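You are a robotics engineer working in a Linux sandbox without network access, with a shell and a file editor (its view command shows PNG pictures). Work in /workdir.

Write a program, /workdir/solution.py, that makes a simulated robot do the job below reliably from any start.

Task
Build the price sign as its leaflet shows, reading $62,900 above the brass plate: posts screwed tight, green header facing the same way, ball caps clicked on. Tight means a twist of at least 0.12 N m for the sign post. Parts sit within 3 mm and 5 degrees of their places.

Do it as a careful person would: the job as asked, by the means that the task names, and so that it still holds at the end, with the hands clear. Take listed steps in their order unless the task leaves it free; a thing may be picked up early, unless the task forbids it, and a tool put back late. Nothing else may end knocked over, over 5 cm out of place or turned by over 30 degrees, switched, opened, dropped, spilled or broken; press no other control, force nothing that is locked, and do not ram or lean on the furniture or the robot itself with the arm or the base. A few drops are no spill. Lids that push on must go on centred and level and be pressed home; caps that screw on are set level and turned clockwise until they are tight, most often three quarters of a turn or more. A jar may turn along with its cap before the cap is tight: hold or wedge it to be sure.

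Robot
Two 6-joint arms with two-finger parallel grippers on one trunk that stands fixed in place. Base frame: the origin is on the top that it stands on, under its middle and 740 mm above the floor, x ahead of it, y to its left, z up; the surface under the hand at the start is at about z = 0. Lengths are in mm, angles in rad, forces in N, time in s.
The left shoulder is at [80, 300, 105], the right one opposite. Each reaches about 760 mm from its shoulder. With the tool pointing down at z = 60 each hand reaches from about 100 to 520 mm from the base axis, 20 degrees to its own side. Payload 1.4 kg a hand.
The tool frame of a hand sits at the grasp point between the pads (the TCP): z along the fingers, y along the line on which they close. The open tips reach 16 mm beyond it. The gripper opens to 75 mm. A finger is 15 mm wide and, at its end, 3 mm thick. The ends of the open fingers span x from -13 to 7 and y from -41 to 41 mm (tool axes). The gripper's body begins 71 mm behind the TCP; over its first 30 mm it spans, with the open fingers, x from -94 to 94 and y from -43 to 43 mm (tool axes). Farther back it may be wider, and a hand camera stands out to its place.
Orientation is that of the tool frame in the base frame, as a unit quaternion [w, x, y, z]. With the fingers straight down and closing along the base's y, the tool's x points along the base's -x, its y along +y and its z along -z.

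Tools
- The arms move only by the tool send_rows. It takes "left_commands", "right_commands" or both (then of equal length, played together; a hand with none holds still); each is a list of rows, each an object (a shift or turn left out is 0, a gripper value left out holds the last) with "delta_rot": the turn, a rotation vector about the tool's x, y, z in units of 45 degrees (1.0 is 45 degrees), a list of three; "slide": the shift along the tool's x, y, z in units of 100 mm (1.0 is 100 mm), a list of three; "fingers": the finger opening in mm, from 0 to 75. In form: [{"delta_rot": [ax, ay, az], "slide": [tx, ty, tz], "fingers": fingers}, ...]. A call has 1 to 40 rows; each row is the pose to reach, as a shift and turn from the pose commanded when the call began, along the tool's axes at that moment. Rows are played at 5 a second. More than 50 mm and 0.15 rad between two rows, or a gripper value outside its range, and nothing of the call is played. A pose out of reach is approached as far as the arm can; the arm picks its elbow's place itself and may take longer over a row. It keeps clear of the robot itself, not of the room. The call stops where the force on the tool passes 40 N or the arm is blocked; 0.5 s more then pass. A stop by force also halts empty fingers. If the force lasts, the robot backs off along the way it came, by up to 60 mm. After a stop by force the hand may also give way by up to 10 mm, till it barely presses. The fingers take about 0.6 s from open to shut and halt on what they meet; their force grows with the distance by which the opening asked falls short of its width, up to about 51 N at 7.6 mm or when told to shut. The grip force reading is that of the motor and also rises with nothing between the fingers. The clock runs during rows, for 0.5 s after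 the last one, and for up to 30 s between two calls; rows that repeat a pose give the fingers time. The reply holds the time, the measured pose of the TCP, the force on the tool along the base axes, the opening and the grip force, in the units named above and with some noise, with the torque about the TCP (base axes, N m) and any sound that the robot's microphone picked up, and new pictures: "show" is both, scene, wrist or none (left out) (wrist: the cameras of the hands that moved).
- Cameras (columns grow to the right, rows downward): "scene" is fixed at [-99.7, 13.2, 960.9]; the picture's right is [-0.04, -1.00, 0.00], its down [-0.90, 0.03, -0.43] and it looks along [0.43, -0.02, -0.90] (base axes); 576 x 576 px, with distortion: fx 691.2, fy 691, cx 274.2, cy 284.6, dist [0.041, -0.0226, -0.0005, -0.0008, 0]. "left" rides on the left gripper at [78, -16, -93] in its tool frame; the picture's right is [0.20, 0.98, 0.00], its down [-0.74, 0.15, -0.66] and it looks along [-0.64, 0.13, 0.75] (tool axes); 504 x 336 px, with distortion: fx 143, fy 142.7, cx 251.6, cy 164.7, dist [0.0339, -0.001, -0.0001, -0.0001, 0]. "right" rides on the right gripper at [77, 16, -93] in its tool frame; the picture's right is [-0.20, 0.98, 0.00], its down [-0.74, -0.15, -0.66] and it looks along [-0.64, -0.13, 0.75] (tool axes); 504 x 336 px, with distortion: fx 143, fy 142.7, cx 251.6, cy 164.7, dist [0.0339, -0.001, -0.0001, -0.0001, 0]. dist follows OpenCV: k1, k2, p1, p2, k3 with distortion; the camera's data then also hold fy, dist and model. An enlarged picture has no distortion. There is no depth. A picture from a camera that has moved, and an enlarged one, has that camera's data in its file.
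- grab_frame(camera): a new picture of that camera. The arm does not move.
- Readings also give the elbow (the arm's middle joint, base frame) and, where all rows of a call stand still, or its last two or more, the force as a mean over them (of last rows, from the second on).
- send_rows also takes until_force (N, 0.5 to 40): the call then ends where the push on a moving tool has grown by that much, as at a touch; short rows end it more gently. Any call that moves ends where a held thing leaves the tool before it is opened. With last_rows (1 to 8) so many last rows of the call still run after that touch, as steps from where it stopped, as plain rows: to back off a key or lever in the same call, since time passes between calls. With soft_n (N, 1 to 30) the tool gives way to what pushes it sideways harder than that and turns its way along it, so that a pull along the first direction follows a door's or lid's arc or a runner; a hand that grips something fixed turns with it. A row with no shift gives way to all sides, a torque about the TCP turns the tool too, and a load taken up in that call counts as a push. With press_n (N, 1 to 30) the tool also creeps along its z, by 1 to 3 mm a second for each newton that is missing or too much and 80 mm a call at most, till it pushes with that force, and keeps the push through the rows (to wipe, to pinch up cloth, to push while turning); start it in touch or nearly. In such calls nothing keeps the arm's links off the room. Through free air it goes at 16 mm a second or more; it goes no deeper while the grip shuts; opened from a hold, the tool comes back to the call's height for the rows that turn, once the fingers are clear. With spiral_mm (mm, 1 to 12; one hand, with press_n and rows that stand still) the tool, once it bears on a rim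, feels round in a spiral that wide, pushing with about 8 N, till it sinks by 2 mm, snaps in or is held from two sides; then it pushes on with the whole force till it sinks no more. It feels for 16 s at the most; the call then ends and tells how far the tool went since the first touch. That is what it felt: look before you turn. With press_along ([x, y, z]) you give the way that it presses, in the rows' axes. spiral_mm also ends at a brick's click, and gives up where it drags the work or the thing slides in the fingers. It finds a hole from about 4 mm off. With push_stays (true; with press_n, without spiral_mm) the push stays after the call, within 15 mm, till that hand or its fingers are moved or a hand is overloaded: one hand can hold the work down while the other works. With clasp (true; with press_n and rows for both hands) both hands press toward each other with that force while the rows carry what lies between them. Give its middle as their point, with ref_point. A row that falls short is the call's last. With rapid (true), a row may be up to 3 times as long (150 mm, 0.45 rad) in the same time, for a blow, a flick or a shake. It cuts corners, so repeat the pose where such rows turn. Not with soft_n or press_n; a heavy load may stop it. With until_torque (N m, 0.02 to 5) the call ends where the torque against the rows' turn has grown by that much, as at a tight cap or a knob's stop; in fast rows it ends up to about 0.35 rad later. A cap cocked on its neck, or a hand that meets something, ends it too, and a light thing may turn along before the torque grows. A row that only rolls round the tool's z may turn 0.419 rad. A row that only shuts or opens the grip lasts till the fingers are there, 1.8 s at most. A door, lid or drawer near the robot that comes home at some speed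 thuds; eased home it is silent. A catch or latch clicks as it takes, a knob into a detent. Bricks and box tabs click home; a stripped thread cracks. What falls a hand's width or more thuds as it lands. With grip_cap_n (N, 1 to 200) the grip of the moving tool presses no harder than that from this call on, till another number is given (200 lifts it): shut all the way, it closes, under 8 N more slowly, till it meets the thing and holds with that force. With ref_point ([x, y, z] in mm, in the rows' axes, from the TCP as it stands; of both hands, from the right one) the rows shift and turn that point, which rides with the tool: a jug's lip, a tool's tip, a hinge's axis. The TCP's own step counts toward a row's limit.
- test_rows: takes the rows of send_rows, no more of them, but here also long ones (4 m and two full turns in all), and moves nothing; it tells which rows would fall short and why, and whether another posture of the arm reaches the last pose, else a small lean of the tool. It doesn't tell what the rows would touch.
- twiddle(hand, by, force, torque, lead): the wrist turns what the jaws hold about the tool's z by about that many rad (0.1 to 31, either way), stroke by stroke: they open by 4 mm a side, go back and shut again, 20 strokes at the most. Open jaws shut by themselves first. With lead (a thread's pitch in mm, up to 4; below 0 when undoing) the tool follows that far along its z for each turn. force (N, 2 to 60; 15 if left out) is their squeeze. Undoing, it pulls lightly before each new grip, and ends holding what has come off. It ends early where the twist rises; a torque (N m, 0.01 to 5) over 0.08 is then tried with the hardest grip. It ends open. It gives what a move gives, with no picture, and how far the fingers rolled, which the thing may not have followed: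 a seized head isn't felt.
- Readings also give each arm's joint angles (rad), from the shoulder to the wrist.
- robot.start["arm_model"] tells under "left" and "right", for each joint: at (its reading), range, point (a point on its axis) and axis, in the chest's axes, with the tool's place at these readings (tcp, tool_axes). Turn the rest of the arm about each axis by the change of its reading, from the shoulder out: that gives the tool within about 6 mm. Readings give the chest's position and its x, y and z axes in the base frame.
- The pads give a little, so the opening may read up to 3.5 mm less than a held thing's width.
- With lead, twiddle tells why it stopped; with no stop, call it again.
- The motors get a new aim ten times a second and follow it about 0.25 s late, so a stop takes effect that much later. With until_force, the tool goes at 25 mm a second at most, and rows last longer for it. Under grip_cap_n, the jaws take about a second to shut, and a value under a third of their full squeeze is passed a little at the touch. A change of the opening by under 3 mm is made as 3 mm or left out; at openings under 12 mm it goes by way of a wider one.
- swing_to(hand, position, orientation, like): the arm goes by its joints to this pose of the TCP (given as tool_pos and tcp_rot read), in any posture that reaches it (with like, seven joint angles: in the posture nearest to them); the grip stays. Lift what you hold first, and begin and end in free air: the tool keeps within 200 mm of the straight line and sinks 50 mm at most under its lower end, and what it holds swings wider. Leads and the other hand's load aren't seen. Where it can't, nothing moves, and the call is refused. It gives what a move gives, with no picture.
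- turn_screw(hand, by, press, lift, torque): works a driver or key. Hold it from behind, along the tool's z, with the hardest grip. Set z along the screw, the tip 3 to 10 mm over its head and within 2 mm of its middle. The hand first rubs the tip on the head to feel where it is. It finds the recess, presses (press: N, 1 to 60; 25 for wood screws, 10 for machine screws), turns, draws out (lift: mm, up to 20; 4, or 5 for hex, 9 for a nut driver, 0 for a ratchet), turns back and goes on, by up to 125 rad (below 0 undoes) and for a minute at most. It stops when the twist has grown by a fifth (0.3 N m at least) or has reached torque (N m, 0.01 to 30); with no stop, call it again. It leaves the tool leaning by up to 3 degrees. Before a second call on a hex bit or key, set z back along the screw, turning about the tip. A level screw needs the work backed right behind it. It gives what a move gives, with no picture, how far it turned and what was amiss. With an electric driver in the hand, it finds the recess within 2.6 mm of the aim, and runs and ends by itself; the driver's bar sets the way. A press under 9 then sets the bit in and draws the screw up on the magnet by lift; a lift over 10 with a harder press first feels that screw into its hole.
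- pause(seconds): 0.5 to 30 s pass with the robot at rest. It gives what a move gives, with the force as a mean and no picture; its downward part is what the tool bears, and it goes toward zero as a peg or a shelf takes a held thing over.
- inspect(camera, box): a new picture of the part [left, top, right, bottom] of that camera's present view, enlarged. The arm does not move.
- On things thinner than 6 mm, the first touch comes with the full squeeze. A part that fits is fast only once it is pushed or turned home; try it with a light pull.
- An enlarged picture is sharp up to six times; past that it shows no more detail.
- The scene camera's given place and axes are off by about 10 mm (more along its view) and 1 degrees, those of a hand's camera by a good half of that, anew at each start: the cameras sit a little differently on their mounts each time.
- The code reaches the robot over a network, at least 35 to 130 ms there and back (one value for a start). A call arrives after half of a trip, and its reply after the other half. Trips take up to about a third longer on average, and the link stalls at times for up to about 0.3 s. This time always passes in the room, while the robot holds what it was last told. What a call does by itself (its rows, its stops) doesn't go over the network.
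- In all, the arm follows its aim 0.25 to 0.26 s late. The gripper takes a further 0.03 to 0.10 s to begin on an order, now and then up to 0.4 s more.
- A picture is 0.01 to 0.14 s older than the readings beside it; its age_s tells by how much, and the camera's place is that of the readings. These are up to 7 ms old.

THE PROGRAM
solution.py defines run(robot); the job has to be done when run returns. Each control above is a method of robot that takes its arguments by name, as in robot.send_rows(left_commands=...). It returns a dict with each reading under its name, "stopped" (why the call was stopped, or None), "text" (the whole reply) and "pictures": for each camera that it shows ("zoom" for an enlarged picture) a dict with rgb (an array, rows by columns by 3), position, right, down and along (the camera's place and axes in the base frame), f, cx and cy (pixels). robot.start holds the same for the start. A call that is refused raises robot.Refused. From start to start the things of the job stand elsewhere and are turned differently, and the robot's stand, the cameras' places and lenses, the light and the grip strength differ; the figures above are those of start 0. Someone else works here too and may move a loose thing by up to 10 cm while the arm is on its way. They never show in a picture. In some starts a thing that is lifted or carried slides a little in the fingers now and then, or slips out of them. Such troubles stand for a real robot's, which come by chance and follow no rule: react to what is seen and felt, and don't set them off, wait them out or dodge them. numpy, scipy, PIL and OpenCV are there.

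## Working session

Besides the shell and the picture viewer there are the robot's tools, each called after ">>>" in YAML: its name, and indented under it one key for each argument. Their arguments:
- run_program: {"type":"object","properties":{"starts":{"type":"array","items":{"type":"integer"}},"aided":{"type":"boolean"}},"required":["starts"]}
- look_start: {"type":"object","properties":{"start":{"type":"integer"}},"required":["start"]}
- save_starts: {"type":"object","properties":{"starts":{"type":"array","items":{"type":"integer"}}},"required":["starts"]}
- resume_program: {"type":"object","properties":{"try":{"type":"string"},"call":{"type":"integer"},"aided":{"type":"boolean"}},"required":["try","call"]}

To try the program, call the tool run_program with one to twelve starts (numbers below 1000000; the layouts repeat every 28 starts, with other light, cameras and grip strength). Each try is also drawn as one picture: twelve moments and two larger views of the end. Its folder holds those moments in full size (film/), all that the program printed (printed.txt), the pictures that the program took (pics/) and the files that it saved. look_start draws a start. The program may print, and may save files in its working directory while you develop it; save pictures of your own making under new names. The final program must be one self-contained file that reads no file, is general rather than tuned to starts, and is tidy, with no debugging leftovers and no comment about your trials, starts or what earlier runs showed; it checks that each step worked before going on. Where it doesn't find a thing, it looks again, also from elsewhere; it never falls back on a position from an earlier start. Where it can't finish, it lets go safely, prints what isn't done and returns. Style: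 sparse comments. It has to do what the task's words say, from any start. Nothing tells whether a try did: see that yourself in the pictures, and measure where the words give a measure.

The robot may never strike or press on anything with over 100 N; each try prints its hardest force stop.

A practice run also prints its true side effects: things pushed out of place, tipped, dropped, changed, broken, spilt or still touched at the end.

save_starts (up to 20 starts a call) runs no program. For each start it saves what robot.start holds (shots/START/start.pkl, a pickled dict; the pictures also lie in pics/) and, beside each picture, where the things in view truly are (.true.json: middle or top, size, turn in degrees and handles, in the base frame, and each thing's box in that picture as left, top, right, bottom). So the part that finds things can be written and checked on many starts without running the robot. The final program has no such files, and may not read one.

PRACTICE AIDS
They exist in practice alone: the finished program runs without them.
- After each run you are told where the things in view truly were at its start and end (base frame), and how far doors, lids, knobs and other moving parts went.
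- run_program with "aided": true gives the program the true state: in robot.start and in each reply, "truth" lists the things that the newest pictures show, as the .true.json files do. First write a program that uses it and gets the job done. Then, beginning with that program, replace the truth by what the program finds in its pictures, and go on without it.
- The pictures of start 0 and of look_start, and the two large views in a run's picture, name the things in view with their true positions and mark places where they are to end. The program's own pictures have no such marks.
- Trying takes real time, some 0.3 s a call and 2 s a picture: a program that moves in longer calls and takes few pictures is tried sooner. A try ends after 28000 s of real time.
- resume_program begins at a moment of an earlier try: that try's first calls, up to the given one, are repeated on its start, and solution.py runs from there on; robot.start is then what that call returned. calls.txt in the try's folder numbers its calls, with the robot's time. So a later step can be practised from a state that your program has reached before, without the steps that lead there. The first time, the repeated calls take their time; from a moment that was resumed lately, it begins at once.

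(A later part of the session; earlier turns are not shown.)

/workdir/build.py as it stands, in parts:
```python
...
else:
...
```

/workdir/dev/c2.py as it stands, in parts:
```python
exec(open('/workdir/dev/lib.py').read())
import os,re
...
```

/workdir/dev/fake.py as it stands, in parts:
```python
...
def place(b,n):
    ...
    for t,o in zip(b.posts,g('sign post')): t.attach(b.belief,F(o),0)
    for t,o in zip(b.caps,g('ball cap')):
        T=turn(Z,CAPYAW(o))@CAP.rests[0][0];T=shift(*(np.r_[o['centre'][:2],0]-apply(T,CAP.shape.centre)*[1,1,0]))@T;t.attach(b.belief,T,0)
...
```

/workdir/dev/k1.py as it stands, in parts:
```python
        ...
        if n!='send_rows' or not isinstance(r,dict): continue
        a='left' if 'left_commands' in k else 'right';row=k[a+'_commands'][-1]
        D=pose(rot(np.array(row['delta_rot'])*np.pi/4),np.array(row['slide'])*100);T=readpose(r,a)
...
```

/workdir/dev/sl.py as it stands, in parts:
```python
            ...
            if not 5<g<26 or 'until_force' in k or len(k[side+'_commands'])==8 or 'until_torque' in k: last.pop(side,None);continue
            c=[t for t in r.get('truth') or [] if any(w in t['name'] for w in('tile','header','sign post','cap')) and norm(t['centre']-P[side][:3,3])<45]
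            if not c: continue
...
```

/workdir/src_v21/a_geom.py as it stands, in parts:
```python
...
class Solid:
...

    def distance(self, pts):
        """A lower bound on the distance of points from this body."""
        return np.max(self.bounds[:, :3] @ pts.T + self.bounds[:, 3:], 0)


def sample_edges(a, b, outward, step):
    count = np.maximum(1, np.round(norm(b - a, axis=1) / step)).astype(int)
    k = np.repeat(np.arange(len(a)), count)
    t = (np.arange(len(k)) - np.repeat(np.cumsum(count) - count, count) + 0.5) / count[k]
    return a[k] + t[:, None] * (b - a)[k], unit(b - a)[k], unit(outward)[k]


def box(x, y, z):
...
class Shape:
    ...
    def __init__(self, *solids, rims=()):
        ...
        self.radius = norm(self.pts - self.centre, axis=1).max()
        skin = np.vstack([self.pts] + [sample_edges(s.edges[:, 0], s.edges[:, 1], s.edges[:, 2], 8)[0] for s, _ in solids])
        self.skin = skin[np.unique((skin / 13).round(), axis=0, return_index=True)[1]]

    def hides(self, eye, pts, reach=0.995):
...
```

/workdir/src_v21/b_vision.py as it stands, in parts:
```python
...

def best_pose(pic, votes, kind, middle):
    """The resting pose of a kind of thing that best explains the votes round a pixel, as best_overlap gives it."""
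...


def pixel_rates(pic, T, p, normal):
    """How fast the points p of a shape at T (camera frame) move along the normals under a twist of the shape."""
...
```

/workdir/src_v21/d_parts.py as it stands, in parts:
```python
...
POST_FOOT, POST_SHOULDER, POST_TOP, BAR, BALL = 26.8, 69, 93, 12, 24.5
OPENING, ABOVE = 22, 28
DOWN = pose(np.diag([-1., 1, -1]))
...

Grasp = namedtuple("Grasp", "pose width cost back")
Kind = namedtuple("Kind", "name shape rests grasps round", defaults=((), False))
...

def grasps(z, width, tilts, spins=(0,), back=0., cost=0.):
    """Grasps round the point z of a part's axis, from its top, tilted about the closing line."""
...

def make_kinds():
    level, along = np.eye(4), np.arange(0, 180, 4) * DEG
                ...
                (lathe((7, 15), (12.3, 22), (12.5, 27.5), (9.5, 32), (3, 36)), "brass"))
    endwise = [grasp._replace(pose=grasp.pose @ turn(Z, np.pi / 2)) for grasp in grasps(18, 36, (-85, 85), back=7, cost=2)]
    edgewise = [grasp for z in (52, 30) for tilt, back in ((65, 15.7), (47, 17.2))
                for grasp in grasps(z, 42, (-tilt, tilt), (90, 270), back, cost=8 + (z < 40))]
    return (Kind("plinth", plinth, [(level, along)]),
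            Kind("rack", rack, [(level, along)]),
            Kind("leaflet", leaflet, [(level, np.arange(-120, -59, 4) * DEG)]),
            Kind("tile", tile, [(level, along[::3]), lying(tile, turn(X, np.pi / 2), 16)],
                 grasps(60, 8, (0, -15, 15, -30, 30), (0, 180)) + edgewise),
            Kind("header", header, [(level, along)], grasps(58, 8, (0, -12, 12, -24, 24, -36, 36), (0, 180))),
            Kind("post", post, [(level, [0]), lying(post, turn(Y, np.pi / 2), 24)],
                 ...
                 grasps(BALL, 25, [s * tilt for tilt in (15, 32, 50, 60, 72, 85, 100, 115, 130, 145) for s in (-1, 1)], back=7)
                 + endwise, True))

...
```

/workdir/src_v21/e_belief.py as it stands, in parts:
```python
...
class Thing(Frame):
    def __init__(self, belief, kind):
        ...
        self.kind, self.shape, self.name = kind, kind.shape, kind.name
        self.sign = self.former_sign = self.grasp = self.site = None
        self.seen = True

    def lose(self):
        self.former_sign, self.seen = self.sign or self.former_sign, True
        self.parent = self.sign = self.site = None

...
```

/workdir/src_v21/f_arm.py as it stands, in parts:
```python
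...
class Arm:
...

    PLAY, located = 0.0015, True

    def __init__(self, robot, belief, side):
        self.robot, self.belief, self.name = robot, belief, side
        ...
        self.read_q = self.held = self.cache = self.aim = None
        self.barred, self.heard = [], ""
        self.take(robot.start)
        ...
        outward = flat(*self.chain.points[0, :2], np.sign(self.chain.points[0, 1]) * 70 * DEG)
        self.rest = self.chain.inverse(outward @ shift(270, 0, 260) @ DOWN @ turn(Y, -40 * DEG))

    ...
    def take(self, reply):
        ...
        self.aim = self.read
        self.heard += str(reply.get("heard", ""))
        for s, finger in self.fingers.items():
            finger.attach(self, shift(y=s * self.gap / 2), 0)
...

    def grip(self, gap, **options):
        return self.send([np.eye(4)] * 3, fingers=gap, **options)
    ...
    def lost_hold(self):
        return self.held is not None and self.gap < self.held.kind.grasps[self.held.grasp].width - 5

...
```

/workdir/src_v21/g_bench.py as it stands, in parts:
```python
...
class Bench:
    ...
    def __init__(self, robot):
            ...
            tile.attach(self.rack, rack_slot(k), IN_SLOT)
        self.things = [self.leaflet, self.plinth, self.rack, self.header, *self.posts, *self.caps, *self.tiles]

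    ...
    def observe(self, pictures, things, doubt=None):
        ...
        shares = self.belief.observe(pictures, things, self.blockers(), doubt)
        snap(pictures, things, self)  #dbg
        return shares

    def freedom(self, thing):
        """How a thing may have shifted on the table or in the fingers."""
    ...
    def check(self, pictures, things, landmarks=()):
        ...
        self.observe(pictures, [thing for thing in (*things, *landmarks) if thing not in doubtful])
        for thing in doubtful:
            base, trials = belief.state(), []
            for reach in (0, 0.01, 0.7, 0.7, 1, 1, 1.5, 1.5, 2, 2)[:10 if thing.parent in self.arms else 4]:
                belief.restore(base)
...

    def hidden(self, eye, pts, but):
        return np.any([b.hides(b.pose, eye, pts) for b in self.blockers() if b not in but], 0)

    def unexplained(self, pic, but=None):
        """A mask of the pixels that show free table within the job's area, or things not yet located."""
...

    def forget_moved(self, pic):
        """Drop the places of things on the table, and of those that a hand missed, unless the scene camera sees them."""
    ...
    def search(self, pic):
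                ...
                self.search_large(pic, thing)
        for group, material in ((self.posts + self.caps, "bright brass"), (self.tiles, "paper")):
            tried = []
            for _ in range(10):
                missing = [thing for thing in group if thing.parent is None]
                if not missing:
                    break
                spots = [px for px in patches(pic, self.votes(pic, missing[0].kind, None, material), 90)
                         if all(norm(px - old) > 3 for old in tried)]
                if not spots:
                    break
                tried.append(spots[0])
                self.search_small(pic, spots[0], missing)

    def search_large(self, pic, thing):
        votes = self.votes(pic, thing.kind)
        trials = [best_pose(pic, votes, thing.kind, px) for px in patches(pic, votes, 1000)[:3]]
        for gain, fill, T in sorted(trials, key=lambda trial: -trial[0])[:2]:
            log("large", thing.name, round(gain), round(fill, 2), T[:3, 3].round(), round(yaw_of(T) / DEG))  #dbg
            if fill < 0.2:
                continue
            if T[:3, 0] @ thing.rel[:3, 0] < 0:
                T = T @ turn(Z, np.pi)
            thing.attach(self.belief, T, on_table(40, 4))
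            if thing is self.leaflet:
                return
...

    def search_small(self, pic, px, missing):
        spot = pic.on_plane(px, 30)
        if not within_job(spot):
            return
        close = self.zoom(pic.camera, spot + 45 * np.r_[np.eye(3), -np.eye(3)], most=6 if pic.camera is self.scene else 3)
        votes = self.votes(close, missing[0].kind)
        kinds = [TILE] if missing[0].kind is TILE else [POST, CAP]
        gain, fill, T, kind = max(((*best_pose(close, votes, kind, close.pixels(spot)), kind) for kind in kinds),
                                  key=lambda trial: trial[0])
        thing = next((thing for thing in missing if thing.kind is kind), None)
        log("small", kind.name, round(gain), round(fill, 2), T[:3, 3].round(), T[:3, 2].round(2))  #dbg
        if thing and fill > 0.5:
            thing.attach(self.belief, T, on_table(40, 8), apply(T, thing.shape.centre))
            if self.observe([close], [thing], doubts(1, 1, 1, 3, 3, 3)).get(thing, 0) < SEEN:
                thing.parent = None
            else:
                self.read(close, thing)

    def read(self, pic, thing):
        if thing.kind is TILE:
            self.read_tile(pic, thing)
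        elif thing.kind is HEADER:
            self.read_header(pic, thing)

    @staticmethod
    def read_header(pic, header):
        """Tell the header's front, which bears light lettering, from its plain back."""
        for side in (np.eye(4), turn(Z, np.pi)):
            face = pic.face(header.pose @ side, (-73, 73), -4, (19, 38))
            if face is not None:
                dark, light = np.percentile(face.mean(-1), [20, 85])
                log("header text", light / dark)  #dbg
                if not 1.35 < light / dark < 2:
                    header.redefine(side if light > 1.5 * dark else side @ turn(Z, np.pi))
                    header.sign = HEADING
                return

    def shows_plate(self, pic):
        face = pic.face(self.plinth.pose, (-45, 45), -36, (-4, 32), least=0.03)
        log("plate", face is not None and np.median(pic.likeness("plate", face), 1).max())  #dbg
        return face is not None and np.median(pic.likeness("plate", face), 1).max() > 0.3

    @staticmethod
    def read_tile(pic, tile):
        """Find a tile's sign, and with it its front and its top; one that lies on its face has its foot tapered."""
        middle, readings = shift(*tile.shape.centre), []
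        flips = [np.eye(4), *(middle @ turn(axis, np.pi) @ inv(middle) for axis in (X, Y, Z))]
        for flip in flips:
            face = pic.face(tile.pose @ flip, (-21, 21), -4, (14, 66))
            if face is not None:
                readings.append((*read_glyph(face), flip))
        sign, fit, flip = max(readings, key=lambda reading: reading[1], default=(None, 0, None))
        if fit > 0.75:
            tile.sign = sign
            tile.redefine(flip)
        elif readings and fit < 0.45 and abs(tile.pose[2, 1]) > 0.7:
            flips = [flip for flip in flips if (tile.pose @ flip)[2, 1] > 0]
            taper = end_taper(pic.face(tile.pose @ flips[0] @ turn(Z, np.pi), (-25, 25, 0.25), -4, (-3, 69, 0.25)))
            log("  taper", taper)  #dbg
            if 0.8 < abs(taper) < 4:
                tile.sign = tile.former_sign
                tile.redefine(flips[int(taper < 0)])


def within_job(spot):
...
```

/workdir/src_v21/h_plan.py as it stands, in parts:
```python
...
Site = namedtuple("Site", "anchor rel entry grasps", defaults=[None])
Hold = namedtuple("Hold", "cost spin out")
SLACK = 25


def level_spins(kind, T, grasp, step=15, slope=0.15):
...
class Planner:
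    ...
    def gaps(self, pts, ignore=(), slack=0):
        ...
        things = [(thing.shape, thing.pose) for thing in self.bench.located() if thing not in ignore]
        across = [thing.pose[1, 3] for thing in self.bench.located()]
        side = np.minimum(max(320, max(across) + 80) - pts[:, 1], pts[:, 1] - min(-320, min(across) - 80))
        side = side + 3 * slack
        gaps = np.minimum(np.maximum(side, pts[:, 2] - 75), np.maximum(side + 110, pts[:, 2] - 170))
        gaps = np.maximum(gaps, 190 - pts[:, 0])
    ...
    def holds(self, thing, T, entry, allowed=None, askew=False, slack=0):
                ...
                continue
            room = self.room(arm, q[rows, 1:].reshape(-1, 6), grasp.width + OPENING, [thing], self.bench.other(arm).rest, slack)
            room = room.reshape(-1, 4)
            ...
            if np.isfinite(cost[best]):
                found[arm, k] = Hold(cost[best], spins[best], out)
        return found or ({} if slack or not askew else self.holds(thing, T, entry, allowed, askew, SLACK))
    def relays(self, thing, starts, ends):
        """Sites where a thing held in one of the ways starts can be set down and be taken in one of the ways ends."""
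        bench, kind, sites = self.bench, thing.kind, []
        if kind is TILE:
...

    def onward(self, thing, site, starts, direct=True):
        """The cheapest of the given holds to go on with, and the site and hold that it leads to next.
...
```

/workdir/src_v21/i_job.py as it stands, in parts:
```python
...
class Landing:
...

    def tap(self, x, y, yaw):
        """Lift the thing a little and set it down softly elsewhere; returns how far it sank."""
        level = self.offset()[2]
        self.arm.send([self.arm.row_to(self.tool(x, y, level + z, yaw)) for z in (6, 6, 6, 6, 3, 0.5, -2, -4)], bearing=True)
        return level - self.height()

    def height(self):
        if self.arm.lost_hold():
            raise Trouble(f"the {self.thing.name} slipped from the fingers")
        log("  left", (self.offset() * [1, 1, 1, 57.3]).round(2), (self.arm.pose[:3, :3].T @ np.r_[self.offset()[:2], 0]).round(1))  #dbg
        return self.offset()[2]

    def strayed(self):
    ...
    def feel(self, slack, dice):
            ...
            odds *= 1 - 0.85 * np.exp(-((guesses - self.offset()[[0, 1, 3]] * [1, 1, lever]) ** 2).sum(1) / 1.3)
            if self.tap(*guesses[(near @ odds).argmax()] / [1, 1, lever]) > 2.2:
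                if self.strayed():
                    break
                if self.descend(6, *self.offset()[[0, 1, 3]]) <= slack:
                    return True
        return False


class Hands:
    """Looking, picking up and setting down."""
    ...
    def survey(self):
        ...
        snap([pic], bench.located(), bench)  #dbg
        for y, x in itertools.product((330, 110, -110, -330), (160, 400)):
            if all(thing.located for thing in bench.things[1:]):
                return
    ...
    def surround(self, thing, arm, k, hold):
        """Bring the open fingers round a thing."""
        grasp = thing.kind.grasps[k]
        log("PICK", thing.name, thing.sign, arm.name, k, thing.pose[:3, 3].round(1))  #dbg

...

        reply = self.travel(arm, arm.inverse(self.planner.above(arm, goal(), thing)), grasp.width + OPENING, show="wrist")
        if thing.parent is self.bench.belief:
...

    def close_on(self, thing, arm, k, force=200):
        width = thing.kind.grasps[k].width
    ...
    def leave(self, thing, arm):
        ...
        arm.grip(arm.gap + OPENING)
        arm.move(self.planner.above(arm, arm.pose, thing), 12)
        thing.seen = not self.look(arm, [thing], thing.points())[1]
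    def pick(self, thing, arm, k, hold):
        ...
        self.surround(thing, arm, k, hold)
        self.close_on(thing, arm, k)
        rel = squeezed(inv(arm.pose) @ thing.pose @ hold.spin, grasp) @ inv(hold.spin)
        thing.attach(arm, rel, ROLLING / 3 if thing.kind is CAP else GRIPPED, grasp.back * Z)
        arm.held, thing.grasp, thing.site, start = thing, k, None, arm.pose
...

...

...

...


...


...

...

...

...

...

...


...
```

```bash
cd /workdir && cat > dev/c3.py <<'EOF'
exec(open('/workdir/dev/lib.py').read())
import os,re
for run in sys.argv[1:]:
    s,R=records(run+'/');L=open(f'/workdir/runs/{run}/log.txt').read().split('\n');cap=False;n=0;cnt=0;side='left'
    last={}
    for l in L:
        if l.startswith('STEP'): cap='cap' in l
        if l.startswith(('PICK','PUT')) and cap: print(run[-3:],l[:60]);cnt=0
        m=re.match(r'\s+#(\d+) ',l)
        if m: n=int(m[1])
        m=re.match(r'\s+left \[([^]]*)\]',l)
        if m and cap:
            off=np.array(m[1].split(),float);cnt+=1
            k,r=R[n-1][1:];side='left' if 'left_commands' in k else 'right';T=readpose(r,side)
            tr=r.get('truth') or []
            c=sorted([t for t in tr if t['name']=='ball cap'],key=lambda t:norm(t['centre']-T[:3,3]))[:1]
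            p=sorted([t for t in tr if t['name']=='sign post'],key=lambda t:norm(t['centre']-T[:3,3]))[:1]
            if c and p and (cnt<3 or off[2]<10):
                d=np.subtract(c[0]['centre'],p[0]['centre']);print('  ',n,'bel',off[:3],'true',d[:2],round(c[0]['centre'][2]-127,1),'tilt',c[0]['tilt'],'toolz',T[:3,2])
EOF
python3 dev/c3.py 021_start84 021_start86 021_start104 021_start96 | cut -c1-150 | head -80; python3 - <<'EOF'
exec(open('/workdir/dev/lib.py').read())
s,R=records('021_start84/');print([t for t in R[600][2].get('truth') or R[601][2]['truth'] if 'cap' in t['name']][:1])
EOF
```

```text
t84 PICK cap None left 8 [332.9 339.9  10.4]
t84 PUT cap left [136.6  93.7 107.8]
   486 bel [ 1.93 -7.3  11.76] true [ 1. -5.] 10.0 tilt 0 toolz [ 0.41 -0.88 -0.25]
   487 bel [ 1.64 -8.04 11.36] true [ 1. -5.] 10.0 tilt 0 toolz [ 0.41 -0.88 -0.25]
   513 bel [ 0.29 -1.22  2.35] true [0. 0.] 1.0 tilt 1 toolz [ 0.42 -0.89 -0.19]
   514 bel [ 0.93 -3.03  0.29] true [ 0. -1.] 1.0 tilt 3 toolz [ 0.42 -0.89 -0.17]
   514 bel [ 1.13 -2.99  2.08] true [ 0. -1.] 1.0 tilt 3 toolz [ 0.42 -0.89 -0.17]
   514 bel [ 1.13 -2.99  2.08] true [ 0. -1.] 1.0 tilt 3 toolz [ 0.42 -0.89 -0.17]
t84 PICK cap None right 2 [137.1  92.6 110.9]
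t84 PICK cap None right 4 [ 147.2 -300.6   10.4]
t84 PUT cap right [ 204.  -223.9  107.8]
   554 bel [ 1.45 -0.68 10.98] true [-1.  1.] 10.0 tilt 1 toolz [ 0.75 -0.01 -0.66]
   555 bel [ 2.8   0.73 11.11] true [1. 2.] 10.0 tilt 1 toolz [ 0.75 -0.01 -0.66]
   558 bel [ 0.98 -0.67  8.63] true [-1.  0.] 8.0 tilt 0 toolz [ 0.75 -0.02 -0.66]
   572 bel [ 1.92 -0.83  9.2 ] true [1. 0.] 8.0 tilt 2 toolz [ 0.74 -0.01 -0.67]
   573 bel [ 1.4  -0.93  9.89] true [0. 0.] 9.0 tilt 1 toolz [ 0.75 -0.02 -0.66]
   582 bel [ 0.48 -0.56  8.4 ] true [0. 0.] 7.0 tilt 0 toolz [ 0.76 -0.03 -0.65]
   583 bel [ 1.15 -1.3   2.35] true [0. 0.] 1.0 tilt 0 toolz [ 0.76 -0.03 -0.65]
   584 bel [23.13  1.1  -0.61] true [8. 2.] 3.0 tilt 9 toolz [ 0.84 -0.04 -0.55]
   584 bel [20.67 -1.38 -0.59] true [8. 2.] 3.0 tilt 9 toolz [ 0.84 -0.04 -0.55]
   584 bel [20.67 -1.38 -0.59] true [8. 2.] 3.0 tilt 9 toolz [ 0.84 -0.04 -0.55]
   592 bel [-9.17 -3.47  0.49] true [0. 0.] 0.0 tilt 0 toolz [ 0.73  0.07 -0.68]
   593 bel [ 1.96 -1.61 -2.38] true [4. 0.] 2.0 tilt 4 toolz [ 0.8   0.09 -0.59]
   593 bel [-0.84 -3.76 -1.98] true [4. 0.] 2.0 tilt 4 toolz [ 0.8   0.09 -0.59]
   593 bel [-0.84 -3.76 -1.98] true [4. 0.] 2.0 tilt 4 toolz [ 0.8   0.09 -0.59]
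t84 PICK cap None left 4 [ 205.2 -222.8  107.8]
t84 PICK cap None left 4 [ 196.5 -225.1  108.2]
t84 PICK cap None left 4 [ 194.9 -225.1  108.1]
t84 PICK cap None left 4 [ 196.2 -225.1  107.7]
t84 PICK cap None left 4 [ 195.2 -225.3  107.3]
t84 PICK cap None left 4 [ 196.  -225.5  107.4]
t84 PICK cap None left 4 [ 195.4 -225.7  107.1]
t84 PICK cap None left 4 [ 196.4 -225.9  107.3]
t84 PICK cap None left 4 [ 195.5 -226.2  106.9]
t84 PICK cap None left 4 [ 196.  -226.1  106.9]
t84 PICK cap None left 4 [ 194.4 -226.2  106.9]
t86 PICK cap None left 5 [491.9 347.1  10.4]
t86 PUT cap left [267.7 179.6 107.8]
   510 bel [-0.88 -0.96 10.79] true [0. 0.] 9.0 tilt 1 toolz [ 0.13 -0.78 -0.61]
   511 bel [-0.47 -1.15 10.04] true [0. 0.] 9.0 tilt 2 toolz [ 0.13 -0.79 -0.6 ]
   516 bel [-0.82  1.    9.83] true [0. 1.] 9.0 tilt 1 toolz [ 0.13 -0.78 -0.61]
   541 bel [-0.29  0.79  9.63] true [0. 0.] 9.0 tilt 1 toolz [ 0.13 -0.8  -0.59]
   544 bel [-1.01  0.87  7.47] true [0. 0.] 7.0 tilt 0 toolz [ 0.13 -0.78 -0.61]
   545 bel [-0.89  1.    2.12] true [0. 0.] 1.0 tilt 0 toolz [ 0.13 -0.79 -0.6 ]
   546 bel [ 0.   -2.97  2.48] true [ 1. -1.] 1.0 tilt 2 toolz [ 0.15 -0.83 -0.54]
   546 bel [ 1.1  -3.64  3.93] true [ 1. -1.] 1.0 tilt 2 toolz [ 0.15 -0.83 -0.54]
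   546 bel [ 1.1  -3.64  3.93] true [ 1. -1.] 1.0 tilt 2 toolz [ 0.15 -0.83 -0.54]
t86 PICK cap None left 0 [267.2 177.  111.3]
t86 PICK cap None left 0 [267.6 179.  111.3]
t86 PICK cap None right 8 [121.  -60.5  10.4]
t86 PUT cap right [ 231.  -142.   107.8]
   611 bel [ 0.1   0.36 11.56] true [1. 0.] 9.0 tilt 1 toolz [ 0.55  0.76 -0.35]
   612 bel [ 0.14  1.67 11.  ] true [1. 1.] 9.0 tilt 2 toolz [ 0.55  0.77 -0.33]
   625 bel [-1.51  0.01  6.5 ] true [0. 0.] 4.0 tilt 1 toolz [ 0.54  0.76 -0.37]
   626 bel [-1.21  0.39  3.34] true [0. 0.] 1.0 tilt 1 toolz [ 0.55  0.76 -0.35]
   627 bel [9.97 5.99 3.  ] true [0. 1.] 1.0 tilt 5 toolz [ 0.57  0.77 -0.27]
   627 bel [6.74 2.1  1.85] true [0. 1.] 1.0 tilt 5 toolz [ 0.57  0.77 -0.27]
   627 bel [6.74 2.1  1.85] true [0. 1.] 1.0 tilt 5 toolz [ 0.57  0.77 -0.27]
t86 PUT cap right [ 239.  -139.7  107.8]
   713 bel [-1.79  1.71 13.38] true [-3. -1.] 10.0 tilt 0 toolz [ 0.19  0.97 -0.18]
   714 bel [-1.15  1.99 12.86] true [-3.  0.] 10.0 tilt 1 toolz [ 0.19  0.97 -0.18]
   731 bel [1.27 2.1  4.27] true [0. 0.] 1.0 tilt 1 toolz [ 0.2   0.96 -0.2 ]
   732 bel [2.21 5.37 2.96] true [0. 2.] 0.0 tilt 5 toolz [ 0.17  0.97 -0.15]
   732 bel [0.69 0.19 1.12] true [0. 2.] 0.0 tilt 5 toolz [ 0.17  0.97 -0.15]
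   732 bel [0.69 0.19 1.12] true [0. 2.] 0.0 tilt 5 toolz [ 0.17  0.97 -0.15]
t86 PICK cap None right 0 [ 239.5 -140.4  109.7]
104 PICK cap None left 10 [447.5 223.9  10.4]
104 PUT cap left [124.8  98.5 107.8]
   1116 bel [-0.49 -0.28 11.59] true [1. 0.] 9.0 tilt 0 toolz [ 0.74 -0.67 -0.1 ]
   1117 bel [ 1.   -0.01 12.05] true [1. 1.] 10.0 tilt 1 toolz [ 0.75 -0.66 -0.09]
   1130 bel [-1.99  0.53  9.19] true [ 0. -1.] 7.0 tilt 2 toolz [ 0.73 -0.67 -0.11]
   1131 bel [-0.96  0.3   4.08] true [ 0. -1.] 1.0 tilt 2 toolz [ 0.74 -0.67 -0.1 ]
   1132 bel [ 1.78 -1.42  3.1 ] true [1. 0.] 1.0 tilt 5 toolz [ 0.77 -0.63 -0.06]
   1132 bel [ 0.07 -0.77  3.52] true [1. 0.] 1.0 tilt 5 toolz [ 0.77 -0.63 -0.06]
   1132 bel [ 0.07 -0.77  3.52] true [1. 0.] 1.0 tilt 5 toolz [ 0.77 -0.63 -0.06]
104 PICK cap None right 2 [123.6  97.8 111. ]
104 PICK cap None right 8 [ 145.8 -284.1   10.4]
104 PUT cap right [ 224.4 -209.1  107.8]
t96 PICK cap None right 8 [ 241.9 -311.4   10.4]
t96 PICK cap None left 16 [ 167.6 -237.    10.4]
[{'name': 'ball cap', 'centre': [144.0, 94.0, 127.0], 'size': [25.0, 25.0, 36.0], 'yaw': 110.0, 'tilt': 0, 'foot_top_z': [109.0, 145.0]}]
```

```bash
cd /workdir && cat > /tmp/e1.py <<'EOF'
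exec(open('/workdir/dev/ed.py').read())
# ---- geometry
sub('a_geom','''    def distance(self, pts):
        """A lower bound on the distance of points from this body."""
        return np.max(self.bounds[:, :3] @ pts.T + self.bounds[:, 3:], 0)
''','''    def distance(self, pts):
        """A lower bound on the distance of points from this body."""
        return np.max(self.bounds[:, :3] @ pts.T + self.bounds[:, 3:], 0)

    def heights(self, T, pts):
        """How high this body, placed at T, rises over points; 0 beside it and where it spans them high up."""
        planes = self.bounds @ inv(T)
        upward = planes[:, 2] > -1e-6
        z = -(pts[..., :2] @ planes[:, :2].T + planes[:, 3]) / np.where(upward, planes[:, 2] + 2e-6, planes[:, 2])
        high, low = z[..., upward].min(-1), z[..., ~upward].max(-1)
        return np.where(low < np.minimum(high, 40), high, 0)
''')
sub('a_geom','''        skin = np.vstack([self.pts] + [sample_edges(s.edges[:, 0], s.edges[:, 1], s.edges[:, 2], 8)[0] for s, _ in solids])
        self.skin = skin[np.unique((skin / 13).round(), axis=0, return_index=True)[1]]
''','''        self.skin = self.on_edges(8, 13)

    def on_edges(self, step, cell):
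        """Points along the edges, one to a cell at most."""
        edges = np.vstack([solid.edges for solid, _ in self.solids])
        pts = np.vstack([self.pts, sample_edges(edges[:, 0], edges[:, 1], edges[:, 2], step)[0]])
        return pts[np.unique((pts / cell).round(), axis=0, return_index=True)[1]]
''')
# ---- vision
between_('b_vision','def best_pose(','def pixel_rates','''def best_pose(pic, votes, kind, middle, settle=None):
    """The resting pose of a kind of thing that best explains the votes round a pixel, as best_overlap gives it.

    With settle, which turns a pose on the bare table into one on what stands there, the thing may also lean.
    """
    shape, trials = kind.shape, []

    def attempt(T, play):
        gain, fill, slid = best_overlap(pic, votes, shape, T, play)
        for _ in range(2 if settle else 0):
            resting = settle(shape, shift(*(apply(slid, shape.centre) - apply(T, shape.centre))[:2]) @ T)
            gain, fill, slid = best_overlap(pic, votes, shape, resting, 8)
        return gain, fill, slid, shift(*(apply(slid, shape.centre) - apply(T, shape.centre))[:2]) @ T

    for rest, yaws in kind.rests:
        centre = apply(rest, shape.centre)
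        spot = pic.on_plane(middle, centre[2])
        trials += [attempt(flat(*spot[:2], yaw) @ shift(*-centre[:2]) @ rest, 0.7 * shape.radius + 10) for yaw in yaws]
    T = max(trials, key=lambda trial: trial[0])[3]
    about = shift(*apply(T, shape.centre))
    return max((attempt(about @ turn(Z, angle) @ inv(about) @ T, 10)[:3]
                for angle in np.linspace(-1, 1, 7) * min(0.15, 10 / shape.radius)), key=lambda trial: trial[0])


''')
# ---- parts
sub('d_parts','Grasp = namedtuple("Grasp", "pose width cost back")','Grasp = namedtuple("Grasp", "pose width gap cost back")')
between_('d_parts','def grasps(','def make_kinds','''def grasps(z, width, tilts, spins=(0,), back=0., cost=0., opening=22, roll=0):
    """Grasps round the point z of a part's axis, from its top, tilted about the closing line and then rolled."""
    return [Grasp(shift(z=z) @ turn(Z, spin * DEG) @ DOWN @ turn(Y, tilt * DEG) @ flat(0, 0, roll * DEG, -back),
                  width, width + opening, cost + (tilt / 45) ** 2 * (not back), back)
            for spin in spins for tilt in tilts]


def tile_grasps():
    """First those by the faces, then those by the edges, which serve to stand a fallen tile up."""
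    found = grasps(60, 8, (0, -15, 15, -30, 30), (0, 180))
    for z, (tilt, back) in itertools.product((52, 30), ((65, 15.7), (47, 17.2))):
        found += grasps(z, 42, (-tilt, tilt), (90, 270), back, cost=8 + (z < 40))
        found += grasps(66 - z, 42, (tilt - 180, 180 - tilt), (90, 270), back, cost=8 + (z < 40))
    for z in (14, 33, 52):
        found += grasps(z, 42, (-90, 90), (90, 270), 13.5, cost=8 + (z != 33), opening=12)
    return found + grasps(33, 66, (-90, 90), (90, 270), 13.5, cost=11, opening=9, roll=90)


''')
between_('d_parts','    endwise = [','    return (Kind("plinth"','')
sub('d_parts','''            Kind("tile", tile, [(level, along[::3]), lying(tile, turn(X, np.pi / 2), 16)],
                 grasps(60, 8, (0, -15, 15, -30, 30), (0, 180)) + edgewise),
''','''            Kind("tile", tile, [(level, along[::3]), *(lying(tile, turn(X, s * np.pi / 2), 16) for s in (1, -1))],
                 tile_grasps()),
''')
sub('d_parts','''                 + endwise, True))''','''                 + grasps(18, 36, (-85, 85), back=7, cost=2, roll=90), True))''')
sub('d_parts','OPENING, ABOVE = 22, 28','ABOVE, BY_FACES = 28, range(10)')
# ---- belief
sub('e_belief','''        self.sign = self.former_sign = self.grasp = self.site = None
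        self.seen = True

    def lose(self):
        self.former_sign, self.seen = self.sign or self.former_sign, True
''','''        self.sign = self.former_sign = self.former_place = self.grasp = self.site = None
        self.seen = True

    def lose(self):
        self.former_sign, self.former_place, self.seen = self.sign or self.former_sign, self.pose[:3, 3], True
''')
# ---- arm
sub('f_arm','''    PLAY, located = 0.0015, True
''','''    PLAY, located = 0.0015, True
    STIFFNESS, WRIST_TORQUE = np.repeat([500., 20.], 3), 1.6
''')
sub('f_arm','self.barred, self.heard = [], ""','self.barred, self.snapped = [], False')
sub('f_arm','''        self.heard += str(reply.get("heard", ""))
''','''        heard = str(reply.get("heard", ""))
        self.snapped = "snap" in heard or self.snapped and "pop" not in heard
''')
sub('f_arm','shift(270, 0, 260)','shift(350, 0, 260)')
sub('f_arm','''    def grip(self, gap, **options):''','''    def press(self, point, force):
        """Push straight down at a point for as long as it sinks, then ease off.

        The soft joints are led past their angles by as much as that force bends them.
        """
        (start, points, axes), sunk = self.stance(), 0
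        levers = (np.cross(point - points, -Z) * axes).sum(1) / 1000
        lead = levers * min(force, self.WRIST_TORQUE / np.abs(levers[3:]).max()) / self.STIFFNESS
        for _ in range(8):
            goal = self.rows_to(self.inverse(shift(z=-sunk - 2) @ start) + lead)
            aim = self.aim @ goal
            if not self.send(between(np.eye(4), goal, 4) + [goal])["stopped"]:
                self.aim = aim
            before, sunk = sunk, (start - self.pose)[2, 3]
            log("  press", force, (self.pose - start)[:3, 3].round(1))  #dbg
            if self.snapped or sunk - before < 0.6 or norm((start - self.pose)[:2, 3]) > 5:
                break
        self.move(shift(z=-sunk) @ start, bearing=True)

    def grip(self, gap, **options):''')
sub('f_arm','self.gap < self.held.kind.grasps[self.held.grasp].width - 5','self.gap < self.held.kind.grasps[self.held.grasp].width - 5')
# ---- bench
sub('g_bench','''        self.things = [self.leaflet,''','''        self.sides = np.array([-320., 320.])
        self.things = [self.leaflet,''')
between_('g_bench','        for thing in doubtful:','        snap(pictures, things, self)  #dbg\n        return shares\n\n    def hidden','''        for thing in doubtful:
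            shares[thing] = self.realign(pictures, thing)
''')
sub('g_bench','''    def hidden(self, eye, pts, but):''','''    def realign(self, pictures, thing):
        """Fit a thing from several poses; the farther a firmly held one would have slid, the better it has to fit."""
        belief, held = self.belief, thing.parent in self.arms
        base, pts, trials = belief.state(), apply(thing.rel, thing.shape.pts), []
        for reach in (0, 0.01, 0.7, 0.7, 1, 1, 1.5, 1.5, 2, 2)[:10 if held else 4]:
            belief.restore(base)
            thing.loosen(self.freedom(thing) * (reach > 0))
            belief.x[thing.at] += reach * self.freedom(thing) * self.dice.normal(size=6)
            share = belief.observe(pictures, [thing], self.blockers()).get(thing, 0)
            slide = norm(apply(thing.rel, thing.shape.pts) - pts, axis=1).max() * (held and thing.kind is not CAP)
            trials.append((share - (reach > 0) * (0.15 * (share < 0.75) + 0.025 * slide), share, belief.state()))
            if trials[-1][0] > 0.7:
                break
        _, share, state = max(trials, key=lambda trial: trial[0])
        belief.restore(state if share > SEEN else base)
        log("  RETRIED", thing.name, round(share, 2), [round(float(trial[1]), 2) for trial in trials], norm(apply(thing.rel, thing.shape.pts) - pts, axis=1).max().round(1))  #dbg
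        return share

    def settle(self, shape, T):
        """How a thing that would rest at T on the bare table rests on what stands there."""
        centre = apply(T, shape.centre)
        pts, tilt = apply(T, shape.on_edges(2, 3)) - centre, np.zeros(3)
        near = [(solid, thing.pose) for thing in self.located() for solid, _ in thing.shape.solids
                if thing not in (self.leaflet, self.trunk)
                and solid.distance(apply(inv(thing.pose), centre[None]))[0] < shape.radius]

        def ground(spots):
            return np.max([np.zeros(spots.shape[:-1])] + [solid.heights(place, spots) for solid, place in near], 0)

        if T[2, 2] > 0.9 or not ground(pts + centre).any():
            return shift(z=ground(centre)) @ T
        for step in (15, 5, 1.5):
            tilts = tilt + step * DEG * np.array(list(itertools.product(range(-3, 4), range(-3, 4), [0])))
            turned = pts @ Rotation.from_rotvec(-tilts).as_matrix()
            levels = (ground(turned + centre) - turned[..., 2]).max(1)
            tilt = tilts[levels.argmin()]
        return pose(rot(tilt), (*centre[:2], levels.min())) @ shift(*-centre) @ T

    def hidden(self, eye, pts, but):''')
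between_('g_bench','    def unexplained(','    def forget_moved','''    def unexplained(self, pic, but):
        """A mask of the pixels that show free table within the job's area, things not yet located, or those in but."""
        grid = np.mgrid[4:pic.size[1]:8, 4:pic.size[0]:8][::-1].transpose(1, 2, 0)
        spots = pic.on_plane(grid.reshape(-1, 2), 30)
        free = (spots[:, 0] > -30) & (norm(spots, axis=1) < 1100)
        if self.leaflet.located:
            free &= (apply(inv(self.leaflet.pose), spots)[:, 1] < 45) & (np.abs(spots[:, 1]) < 520)
        for part in self.arms:
            free &= ~part.hides(part.pose, pic.pose[:3, 3], spots)
        free = cv2.resize(free.reshape(grid.shape[:2]).astype(np.uint8), None, fx=8, fy=8, interpolation=cv2.INTER_NEAREST)
        free = window(free, (0, 0), pic.size) > 0
        for thing in self.located():
            if thing is not self.trunk and thing not in but:
                free &= cv2.dilate(pic.mask(thing.shape, thing.pose).astype(np.uint8), np.ones((5, 5))) == 0
        return free

    def votes(self, pic, kind, but=None, material=None):
        """For each pixel, from -1 to 1, how much it speaks for a thing of that kind."""
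        material = material or ("paper" if kind is TILE else kind.shape.material)
        against = 0.15 if kind in (PLINTH, RACK, LEAFLET) else 0.5
        unlike = (self.rack, self.plinth, *self.posts, *self.caps) if kind is TILE else (self.leaflet,)
        return ((pic.likeness(material) - against) / (1 - against) * self.unexplained(pic, (but, *unlike))).astype(np.float32)

''')
between_('g_bench','        for group, material in','    def search_large','''        for group, material in ((self.posts + self.caps, "bright brass"), (self.tiles, "paper")):
            tried = []
            for _ in range(10):
                missing = [thing for thing in group if thing.parent is None]
                if not missing:
                    break
                spots = [px for px in patches(pic, self.votes(pic, missing[0].kind, None, material), 90)
                         if all(norm(px - old) > 3 for old in tried) and self.plausible(pic.on_plane(px, 20), missing)]
                if not spots:
                    break
                tried.append(min(spots, key=lambda px: self.remoteness(pic.on_plane(px, 20), missing)))
                self.search_small(pic, tried[-1], missing)
        across = [thing.pose[1, 3] for thing in self.things if thing.parent is self.belief and not thing.site]
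        self.sides = np.array([min([self.sides[0], *np.subtract(across, 80)]), max([self.sides[1], *np.add(across, 80)])])

    @staticmethod
    def remoteness(spot, missing):
        return min(0 if thing.former_place is None else norm((thing.former_place - spot)[:2]) for thing in missing)

    def plausible(self, spot, missing):
        """Whether one of the missing things can have got to a spot; round ones roll far."""
        return abs(spot[1]) < 520 and 0 < spot[0] < 620 and (missing[0].kind.round or self.remoteness(spot, missing) < 280)

''')
between_('g_bench','    def search_small','    def read(self','''    def search_small(self, pic, px, missing):
        spot = pic.on_plane(px, 30)
        close = self.zoom(pic.camera, spot + 55 * np.r_[np.eye(3), -np.eye(3)], most=6 if pic.camera is self.scene else 3)
        votes = self.votes(close, missing[0].kind)
        kinds = [TILE] if missing[0].kind is TILE else [POST, CAP]
        trials = [(*best_pose(close, votes, kind, close.pixels(spot), self.settle), kind, self.belief) for kind in kinds]
        for holder, slot in self.free_slots(self.rack, self.plinth) if TILE in kinds else ():
            gain, fill, _ = best_overlap(close, votes, TILE.shape, holder.pose @ slot, 2)
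            trials.append((1.1 * gain, fill, slot, TILE, holder))
        gain, fill, T, kind, holder = max(trials, key=lambda trial: trial[0])
        thing = next((thing for thing in missing if thing.kind is kind), None)
        log("small", kind.name, round(gain), round(fill, 2), T[:3, 3].round(), T[:3, 2].round(2), holder is self.belief)  #dbg
        if not thing or fill < 0.35:
            return
        leaning = apply(T, thing.shape.centre)[2] > min(apply(rest, thing.shape.centre)[2] for rest, _ in kind.rests) + 1.5
        doubt = on_table(40, 8) + doubts(0, 0, 1, 3, 3, 0) * (leaning and T[2, 2] < 0.9)
        thing.attach(holder, T, doubt if holder is self.belief else IN_SLOT, apply(T, thing.shape.centre))
        if self.observe([close], [thing], doubts(1, 1, 1, 3, 3, 3)).get(thing, 0) < SEEN:
            thing.parent = None
        else:
            self.read(close, thing)

    def free_slots(self, *holders):
        slots = {self.rack: map(rack_slot, range(8)), self.plinth: map(plinth_slot, range(6))}
        return [(holder, slot) for holder in holders if holder.located for slot in slots[holder]
                if all(abs((tile.rel - slot)[0, 3]) > 20 for tile in self.tiles if tile.parent is holder)]

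''')
between_('g_bench','''        elif readings and fit < 0.45''','@@END@@','''        elif readings and abs(tile.pose[2, 1]) > 0.7:
            flips = [flip for flip in flips if (tile.pose @ flip)[2, 1] > 0]
            taper = end_taper(pic.face(tile.pose @ flips[0] @ turn(Z, np.pi), (-25, 25, 0.25), -4, (-3, 69, 0.25)))
            log("  taper", taper)  #dbg
            if 0.8 < abs(taper) < 4:
                tile.redefine(flips[int(taper < 0)])
''') if False else None
s=open('/workdir/src/g_bench.py').read();i=s.index('        elif readings and fit < 0.45')
s=s[:i]+'''        elif readings and abs(tile.pose[2, 1]) > 0.7:
            flips = [flip for flip in flips if (tile.pose @ flip)[2, 1] > 0]
            taper = end_taper(pic.face(tile.pose @ flips[0] @ turn(Z, np.pi), (-25, 25, 0.25), -4, (-3, 69, 0.25)))
            log("  taper", taper)  #dbg
            if 0.8 < abs(taper) < 4:
                tile.redefine(flips[int(taper < 0)])
''';open('/workdir/src/g_bench.py','w').write(s)
# ---- plan
sub('h_plan','Hold = namedtuple("Hold", "cost spin out")','Hold = namedtuple("Hold", "cost spin out stages")')
sub('h_plan','SLACK = 25\n','SLACK = 25\nPLACES = np.array([shift(x, y) for x in range(120, 481, 30) for y in range(-300, 301, 30)])\n')
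sub('h_plan','''        across = [thing.pose[1, 3] for thing in self.bench.located()]
        side = np.minimum(max(320, max(across) + 80) - pts[:, 1], pts[:, 1] - min(-320, min(across) - 80))
        side = side + 3 * slack
''','''        side = np.minimum(self.bench.sides[1] - pts[:, 1], pts[:, 1] - self.bench.sides[0]) + 3 * slack
''')
sub('h_plan','grasp.width + OPENING, [thing]','grasp.gap, [thing]')
sub('h_plan','Hold(cost[best], spins[best], out)','Hold(cost[best], spins[best], out, q[best, 1:])')
between_('h_plan','        bench, kind, sites = self.bench','    def onward','''        bench, kind = self.bench, thing.kind
        sites = [(0, Site(*slot, 11)) for slot in bench.free_slots(bench.rack) if kind is TILE]
        wanted, rated = (25 if kind is HEADER else 60), []
        for rest, yaws in kind.rests[:1] if kind is POST else kind.rests:
            for yaw in np.arange(0, 360 if len(yaws) > 1 else 1, 15 if kind is HEADER else 30) * DEG:
                stance = turn(Z, yaw) @ rest
                tools = {key: level_spins(kind, stance, kind.grasps[key[1]].pose, 45) @ kind.grasps[key[1]].pose
                         for key in {*starts, *ends}}
                if not any(len(tools[key]) for key in starts):
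                    continue
                skin = PLACES[:, None, :3, 3] + apply(stance, thing.shape.skin[::3])
                free = self.gaps(skin.reshape(-1, 3), [thing]).reshape(len(PLACES), -1)
                free = np.minimum(free, 345 - np.abs(skin[..., 1])).min(1)
                spots, cramped = PLACES[free > 14] @ stance, 3 * ramp(-free[free > 14], -wanted, 0)
                costs = {(arm, k): kind.grasps[k].cost + self.strain(arm, spots[:, None] @ tool)[1].min(1, initial=np.inf)
                         for (arm, k), tool in tools.items()}
                come, go = (np.min([ways[key] + costs[key] for key in ways], 0) for ways in (starts, ends))
                total = come + np.minimum(go, 50) + cramped
                rated += [(total[k] + 0.3 * rank, cramped[k], spots[k]) for rank, k in enumerate(np.argsort(total)[:8])]
        rated = sorted((entry for entry in rated if entry[0] < np.inf), key=lambda entry: entry[0])[:100]
        return sites + [(cramped + 3 * (kind is TILE), Site(bench.belief, T, 0)) for _, cramped, T in rated]

''')
sub('h_plan','''    @staticmethod
    def lifted(''','''    def clearing(self, arm):
        """Joint angles that hold a thing, tilted as it is, just above a roomy place."""
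        T = shift(*-arm.held.pose[:2, 3], 40 - arm.held.points()[:, 2].min()) @ arm.pose
        q, cost = self.strain(arm, np.concatenate([PLACES @ turn(Z, yaw) @ T for yaw in np.arange(0, 6, 0.5)]))
        best = np.argsort(cost)[:600]
        return q[best[np.nanargmin(cost[best] - self.room(arm, q[best], arm.gap))]]

    @staticmethod
    def lifted(''')
# ---- job
between_('i_job','    def tap(self','    def height','''    def tap(self, x, y, yaw):
        """Lift the thing a little and set it down softly elsewhere."""
        level = self.offset()[2]
        rows = [self.arm.row_to(self.tool(x, y, level + z, yaw)) for z in (6, 6, 6, 6, 3, 0.5, -2)]
        self.arm.send(between(np.eye(4), rows[0], 40) + rows[1:], bearing=True)

    def sinks_to(self, slack):
        """Press lightly; tells whether the thing is then down to slack above its seat."""
        self.arm.press(self.thing.pose[:3, 3], 6)
        return self.height() <= slack or self.arm.snapped

''')
between_('i_job','            if self.tap(*guesses','class Hands','''            self.tap(*guesses[(near @ odds).argmax()] / [1, 1, lever])
            if self.sinks_to(slack):
                return not self.strayed()
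        return False


''')
sub('i_job','''        for y, x in itertools.product((330, 110, -110, -330), (160, 400)):
''','''        lost = [thing.former_place[:2] for thing in bench.things if not thing.located and thing.former_place is not None]
        for x, y in 2 * lost + [(x, y) for y in (330, 110, -110, -330) for x in (160, 400)]:
''')
sub('i_job','''        grasp = thing.kind.grasps[k]
        log("PICK"''','''        thing.grasp, grasp = k, thing.kind.grasps[k]
        log("PICK"''')
sub('i_job','grasp.width + OPENING, show="wrist")','grasp.gap, show="wrist")')
between_('i_job','    def close_on(','        arm.move(self.planner.above(arm, arm.pose, thing), 12)','''    def close_on(self, thing, arm):
        grasp = thing.kind.grasps[thing.grasp]
        arm.grip(0, grip_cap_n=200)
        if not grasp.width - 4.5 < arm.gap < grasp.width + 2:
            arm.grip(grasp.gap)
            raise Trouble(f"the fingers did not close on the {thing.name}")

    def leave(self, thing, arm):
        """Open the fingers, lift the hand and look back at a thing."""
        arm.grip(thing.kind.grasps[thing.grasp].gap)
''')
sub('i_job','''        self.close_on(thing, arm, k)
        rel =''','''        self.close_on(thing, arm)
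        for hand in self.bench.arms:
            hand.snapped = False
        rel =''')
sub('i_job','arm.held, thing.grasp, thing.site, start = thing, k, None, arm.pose','arm.held, thing.site, start = thing, None, arm.pose')
sub('i_job','if not site.entry or landing.height() < site.entry - 2 and not landing.strayed():','if arm.snapped or not site.entry or landing.height() < site.entry - 2 and not landing.strayed():')
between_('i_job','    def attainable','    def back_off','''    @staticmethod
    def attainable(arm, *holds):
        """Ask the robot about the poses that holds go through, and bar those that it cannot take."""
        blocked = [q for hold in holds for q in hold.stages if not arm.reaches(q)]
        arm.barred += blocked
        log("BARRED" if blocked else "", blocked)  #dbg
        return not blocked

    def identify(self, thing, sign):
        """Read a thing anew that was lost; one that lies on its face has to wait till it stands."""
        if thing.sign != sign:
            self.read([thing])
        if thing.sign != sign and (thing.sign or abs(thing.pose[2, 2]) > 0.7):
            raise Trouble(f"the {thing.name} could not be read")

    def bring(self, thing, site, fit):
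        """Take a thing to a site, setting it down and taking it anew on the way where the arm needs that."""
        bench, planner = self.bench, self.planner
        trusted, sign = thing.parent not in bench.arms, thing.sign or thing.former_sign
        for _ in range(30):
            if held := thing.parent in bench.arms:
                starts = {(thing.parent, thing.grasp): 0}
                plan = planner.onward(thing, site, starts, trusted) or planner.onward(thing, site, starts)
            else:
                self.identify(thing, sign)
                holds = planner.holds(thing, thing.pose, 0 if thing.parent is bench.belief else 12, askew=True)
                plan, trusted = planner.onward(thing, site, prices(holds)), True
            if plan is None:
                break
            _, (arm, k), stop, hold = plan
            self.park(bench.other(arm))
            if not self.attainable(arm, hold, *([] if held else [holds[arm, k]])):
                continue
            if not held:
                self.pick(thing, arm, k, holds[arm, k])
                continue
            self.put(arm, stop, hold, fit if stop is site else self.lower)
            if stop is site:
                return
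        raise Trouble(f"no way was found to bring the {thing.name} to its place")

    def return_to(self, thing):
        """Bring the fingers round a part that is in its place, as upright as may be; returns the arm."""
        holds = self.planner.holds(thing, thing.pose, 0, thing.site.grasps, askew=True)
        for arm, k in sorted(holds, key=lambda key: holds[key].cost + 20 * thing.kind.grasps[key[1]].pose[2, 2]):
            self.park(self.bench.other(arm))
            if self.attainable(arm, holds[arm, k]):
                self.surround(thing, arm, k, holds[arm, k])
                return arm
        raise Trouble(f"the {thing.name} is out of reach")

''')
between_('i_job','    def let_go','def squeezed','''    def let_go(self, arm):
        """Set down what a hand holds: upright on a free place or, failing that, as it hangs in the fingers."""
        thing = arm.held
        self.park(self.bench.other(arm))
        with contextlib.suppress(Trouble):
            plan = self.planner.aside(thing, {(arm, thing.grasp): 0})
            if plan and self.attainable(arm, plan[2]):
                return self.put(arm, *plan[1:], self.lower)
        self.back_off()
        if arm.held:
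            with contextlib.suppress(Trouble):
                self.travel(arm, self.planner.clearing(arm))
            for _ in range(5):
                height = thing.points()[:, 2].min()
                if height < 0 or arm.move(shift(z=-min(height + 4, 80)) @ arm.pose, 4, until_force=6)["stopped"]:
                    break
            thing.attach(self.bench.belief, thing.pose, on_table(3, 5))
            arm.held = None
            self.leave(thing, arm)
            thing.lose()


''')
sub('i_job','TWIST, PUSH = 0.2, 26','TWIST = 0.2')
sub('i_job','Site(plinth, plinth_slot(k), PLINTH_TOP - SLOT_FLOOR), self.lower)','Site(plinth, plinth_slot(k), PLINTH_TOP - SLOT_FLOOR, BY_FACES), self.lower)')
sub('i_job','''        arm, k = self.return_to(post)''','''        arm = self.return_to(post)''')
sub('i_job','self.close_on(post, arm, k)','self.close_on(post, arm)')
between_('i_job','    def push_on','    def make_room','''    @staticmethod
    def press_home(arm, cap):
        for force in (11, 16, 21, 26):
            if not arm.snapped:
                arm.press(cap.pose[:3, 3], force)

    def push_on(self, landing):
        landing.descend(6, depth=-9)
        seated = landing.sinks_to(8) or landing.feel(8, self.planner.dice)
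        if seated:
            self.press_home(landing.arm, landing.thing)
        return seated or landing.arm.snapped

    def click(self, cap):
        """Press a cap home with a fresh, straight grip, unless it was heard to snap on."""
        for attempt in range(3):
            if any(arm.snapped for arm in self.bench.arms):
                return
            if attempt == 2:
                raise Trouble("the cap did not click")
            arm = self.return_to(cap)
            self.close_on(cap, arm)
            self.press_home(arm, cap)
            cap.loosen(doubts(0, 0, 3, 0, 0, 0))
            self.bench.plinth.loosen(on_table(1, 0.3))
            self.leave(cap, arm)

''')
sub('i_job','''        free = [part for part in step.parts if part.located and part.sign == step.sign and part not in self.done.values()]''','''        free = [part for part in step.parts
                if part.located and (part.sign or part.former_sign) == step.sign and part not in self.done.values()]''')
sub('i_job','''            if thing.parent is bench.belief:
                self.read([thing])''','''            if thing.parent is bench.belief and not thing.former_sign:
                self.read([thing])''')
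between_('i_job','        setbacks = Counter()','def run(robot)','''        setbacks = Counter()
        self.wake()
        while setbacks[len(self.done)] < 8:
            try:
                self.back_off()
                if setbacks[len(self.done)] > 1:
                    self.empty_hands()
                self.prepare()
                for step in self.undone():
                    log("STEP", step.name)  #dbg
                    self.perform(step)
                return self.review()
            except (Trouble, self.bench.robot.Refused) as trouble:
                log("TROUBLE", trouble)  #dbg
                print(f"Setback with {len(self.done)} steps done: {trouble}")
                setbacks[len(self.done)] += 1

    def empty_hands(self):
        for arm in self.bench.arms:
            if arm.held:
                self.let_go(arm)

    def finish(self):
        """Leave the hands empty and clear."""
        self.back_off()
        self.empty_hands()
        for arm in self.bench.arms:
            with contextlib.suppress(Trouble):
                self.park(arm)


''')
EOF
cat dev/ed.py; python3 /tmp/e1.py && python3 build.py && grep -n "OPENING\|PUSH\|heard\|within_job" src/*.py | cut -c1-150
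```

```text
def sub(f,a,b):
    f='/workdir/src/'+f;s=open(f).read(); assert s.count(a)==1,(f,a,s.count(a)); open(f,'w').write(s.replace(a,b))
def between_(f,a,z,b):
    f='/workdir/src/'+f;s=open(f).read(); i=s.index(a); j=s.index(z,i) if z else len(s); open(f,'w').write(s[:i]+b+s[j:])Traceback (most recent call last):
  File "/tmp/e1.py", line 3, in <module>
    sub('a_geom','''    def distance(self, pts):
    ~~~^^^^^^^^^^^^^^^^^^^^^^^^^^^^^^^^^^^^^^^^^
            """A lower bound on the distance of points from this body."""
            ^^^^^^^^^^^^^^^^^^^^^^^^^^^^^^^^^^^^^^^^^^^^^^^^^^^^^^^^^^^^^
    ...<11 lines>...
            return np.where(low < np.minimum(high, 40), high, 0)
            ^^^^^^^^^^^^^^^^^^^^^^^^^^^^^^^^^^^^^^^^^^^^^^^^^^^^
    ''')
    ^^^^
  File "<string>", line 2, in sub
FileNotFoundError: [Errno 2] No such file or directory: '/workdir/src/a_geom'
```

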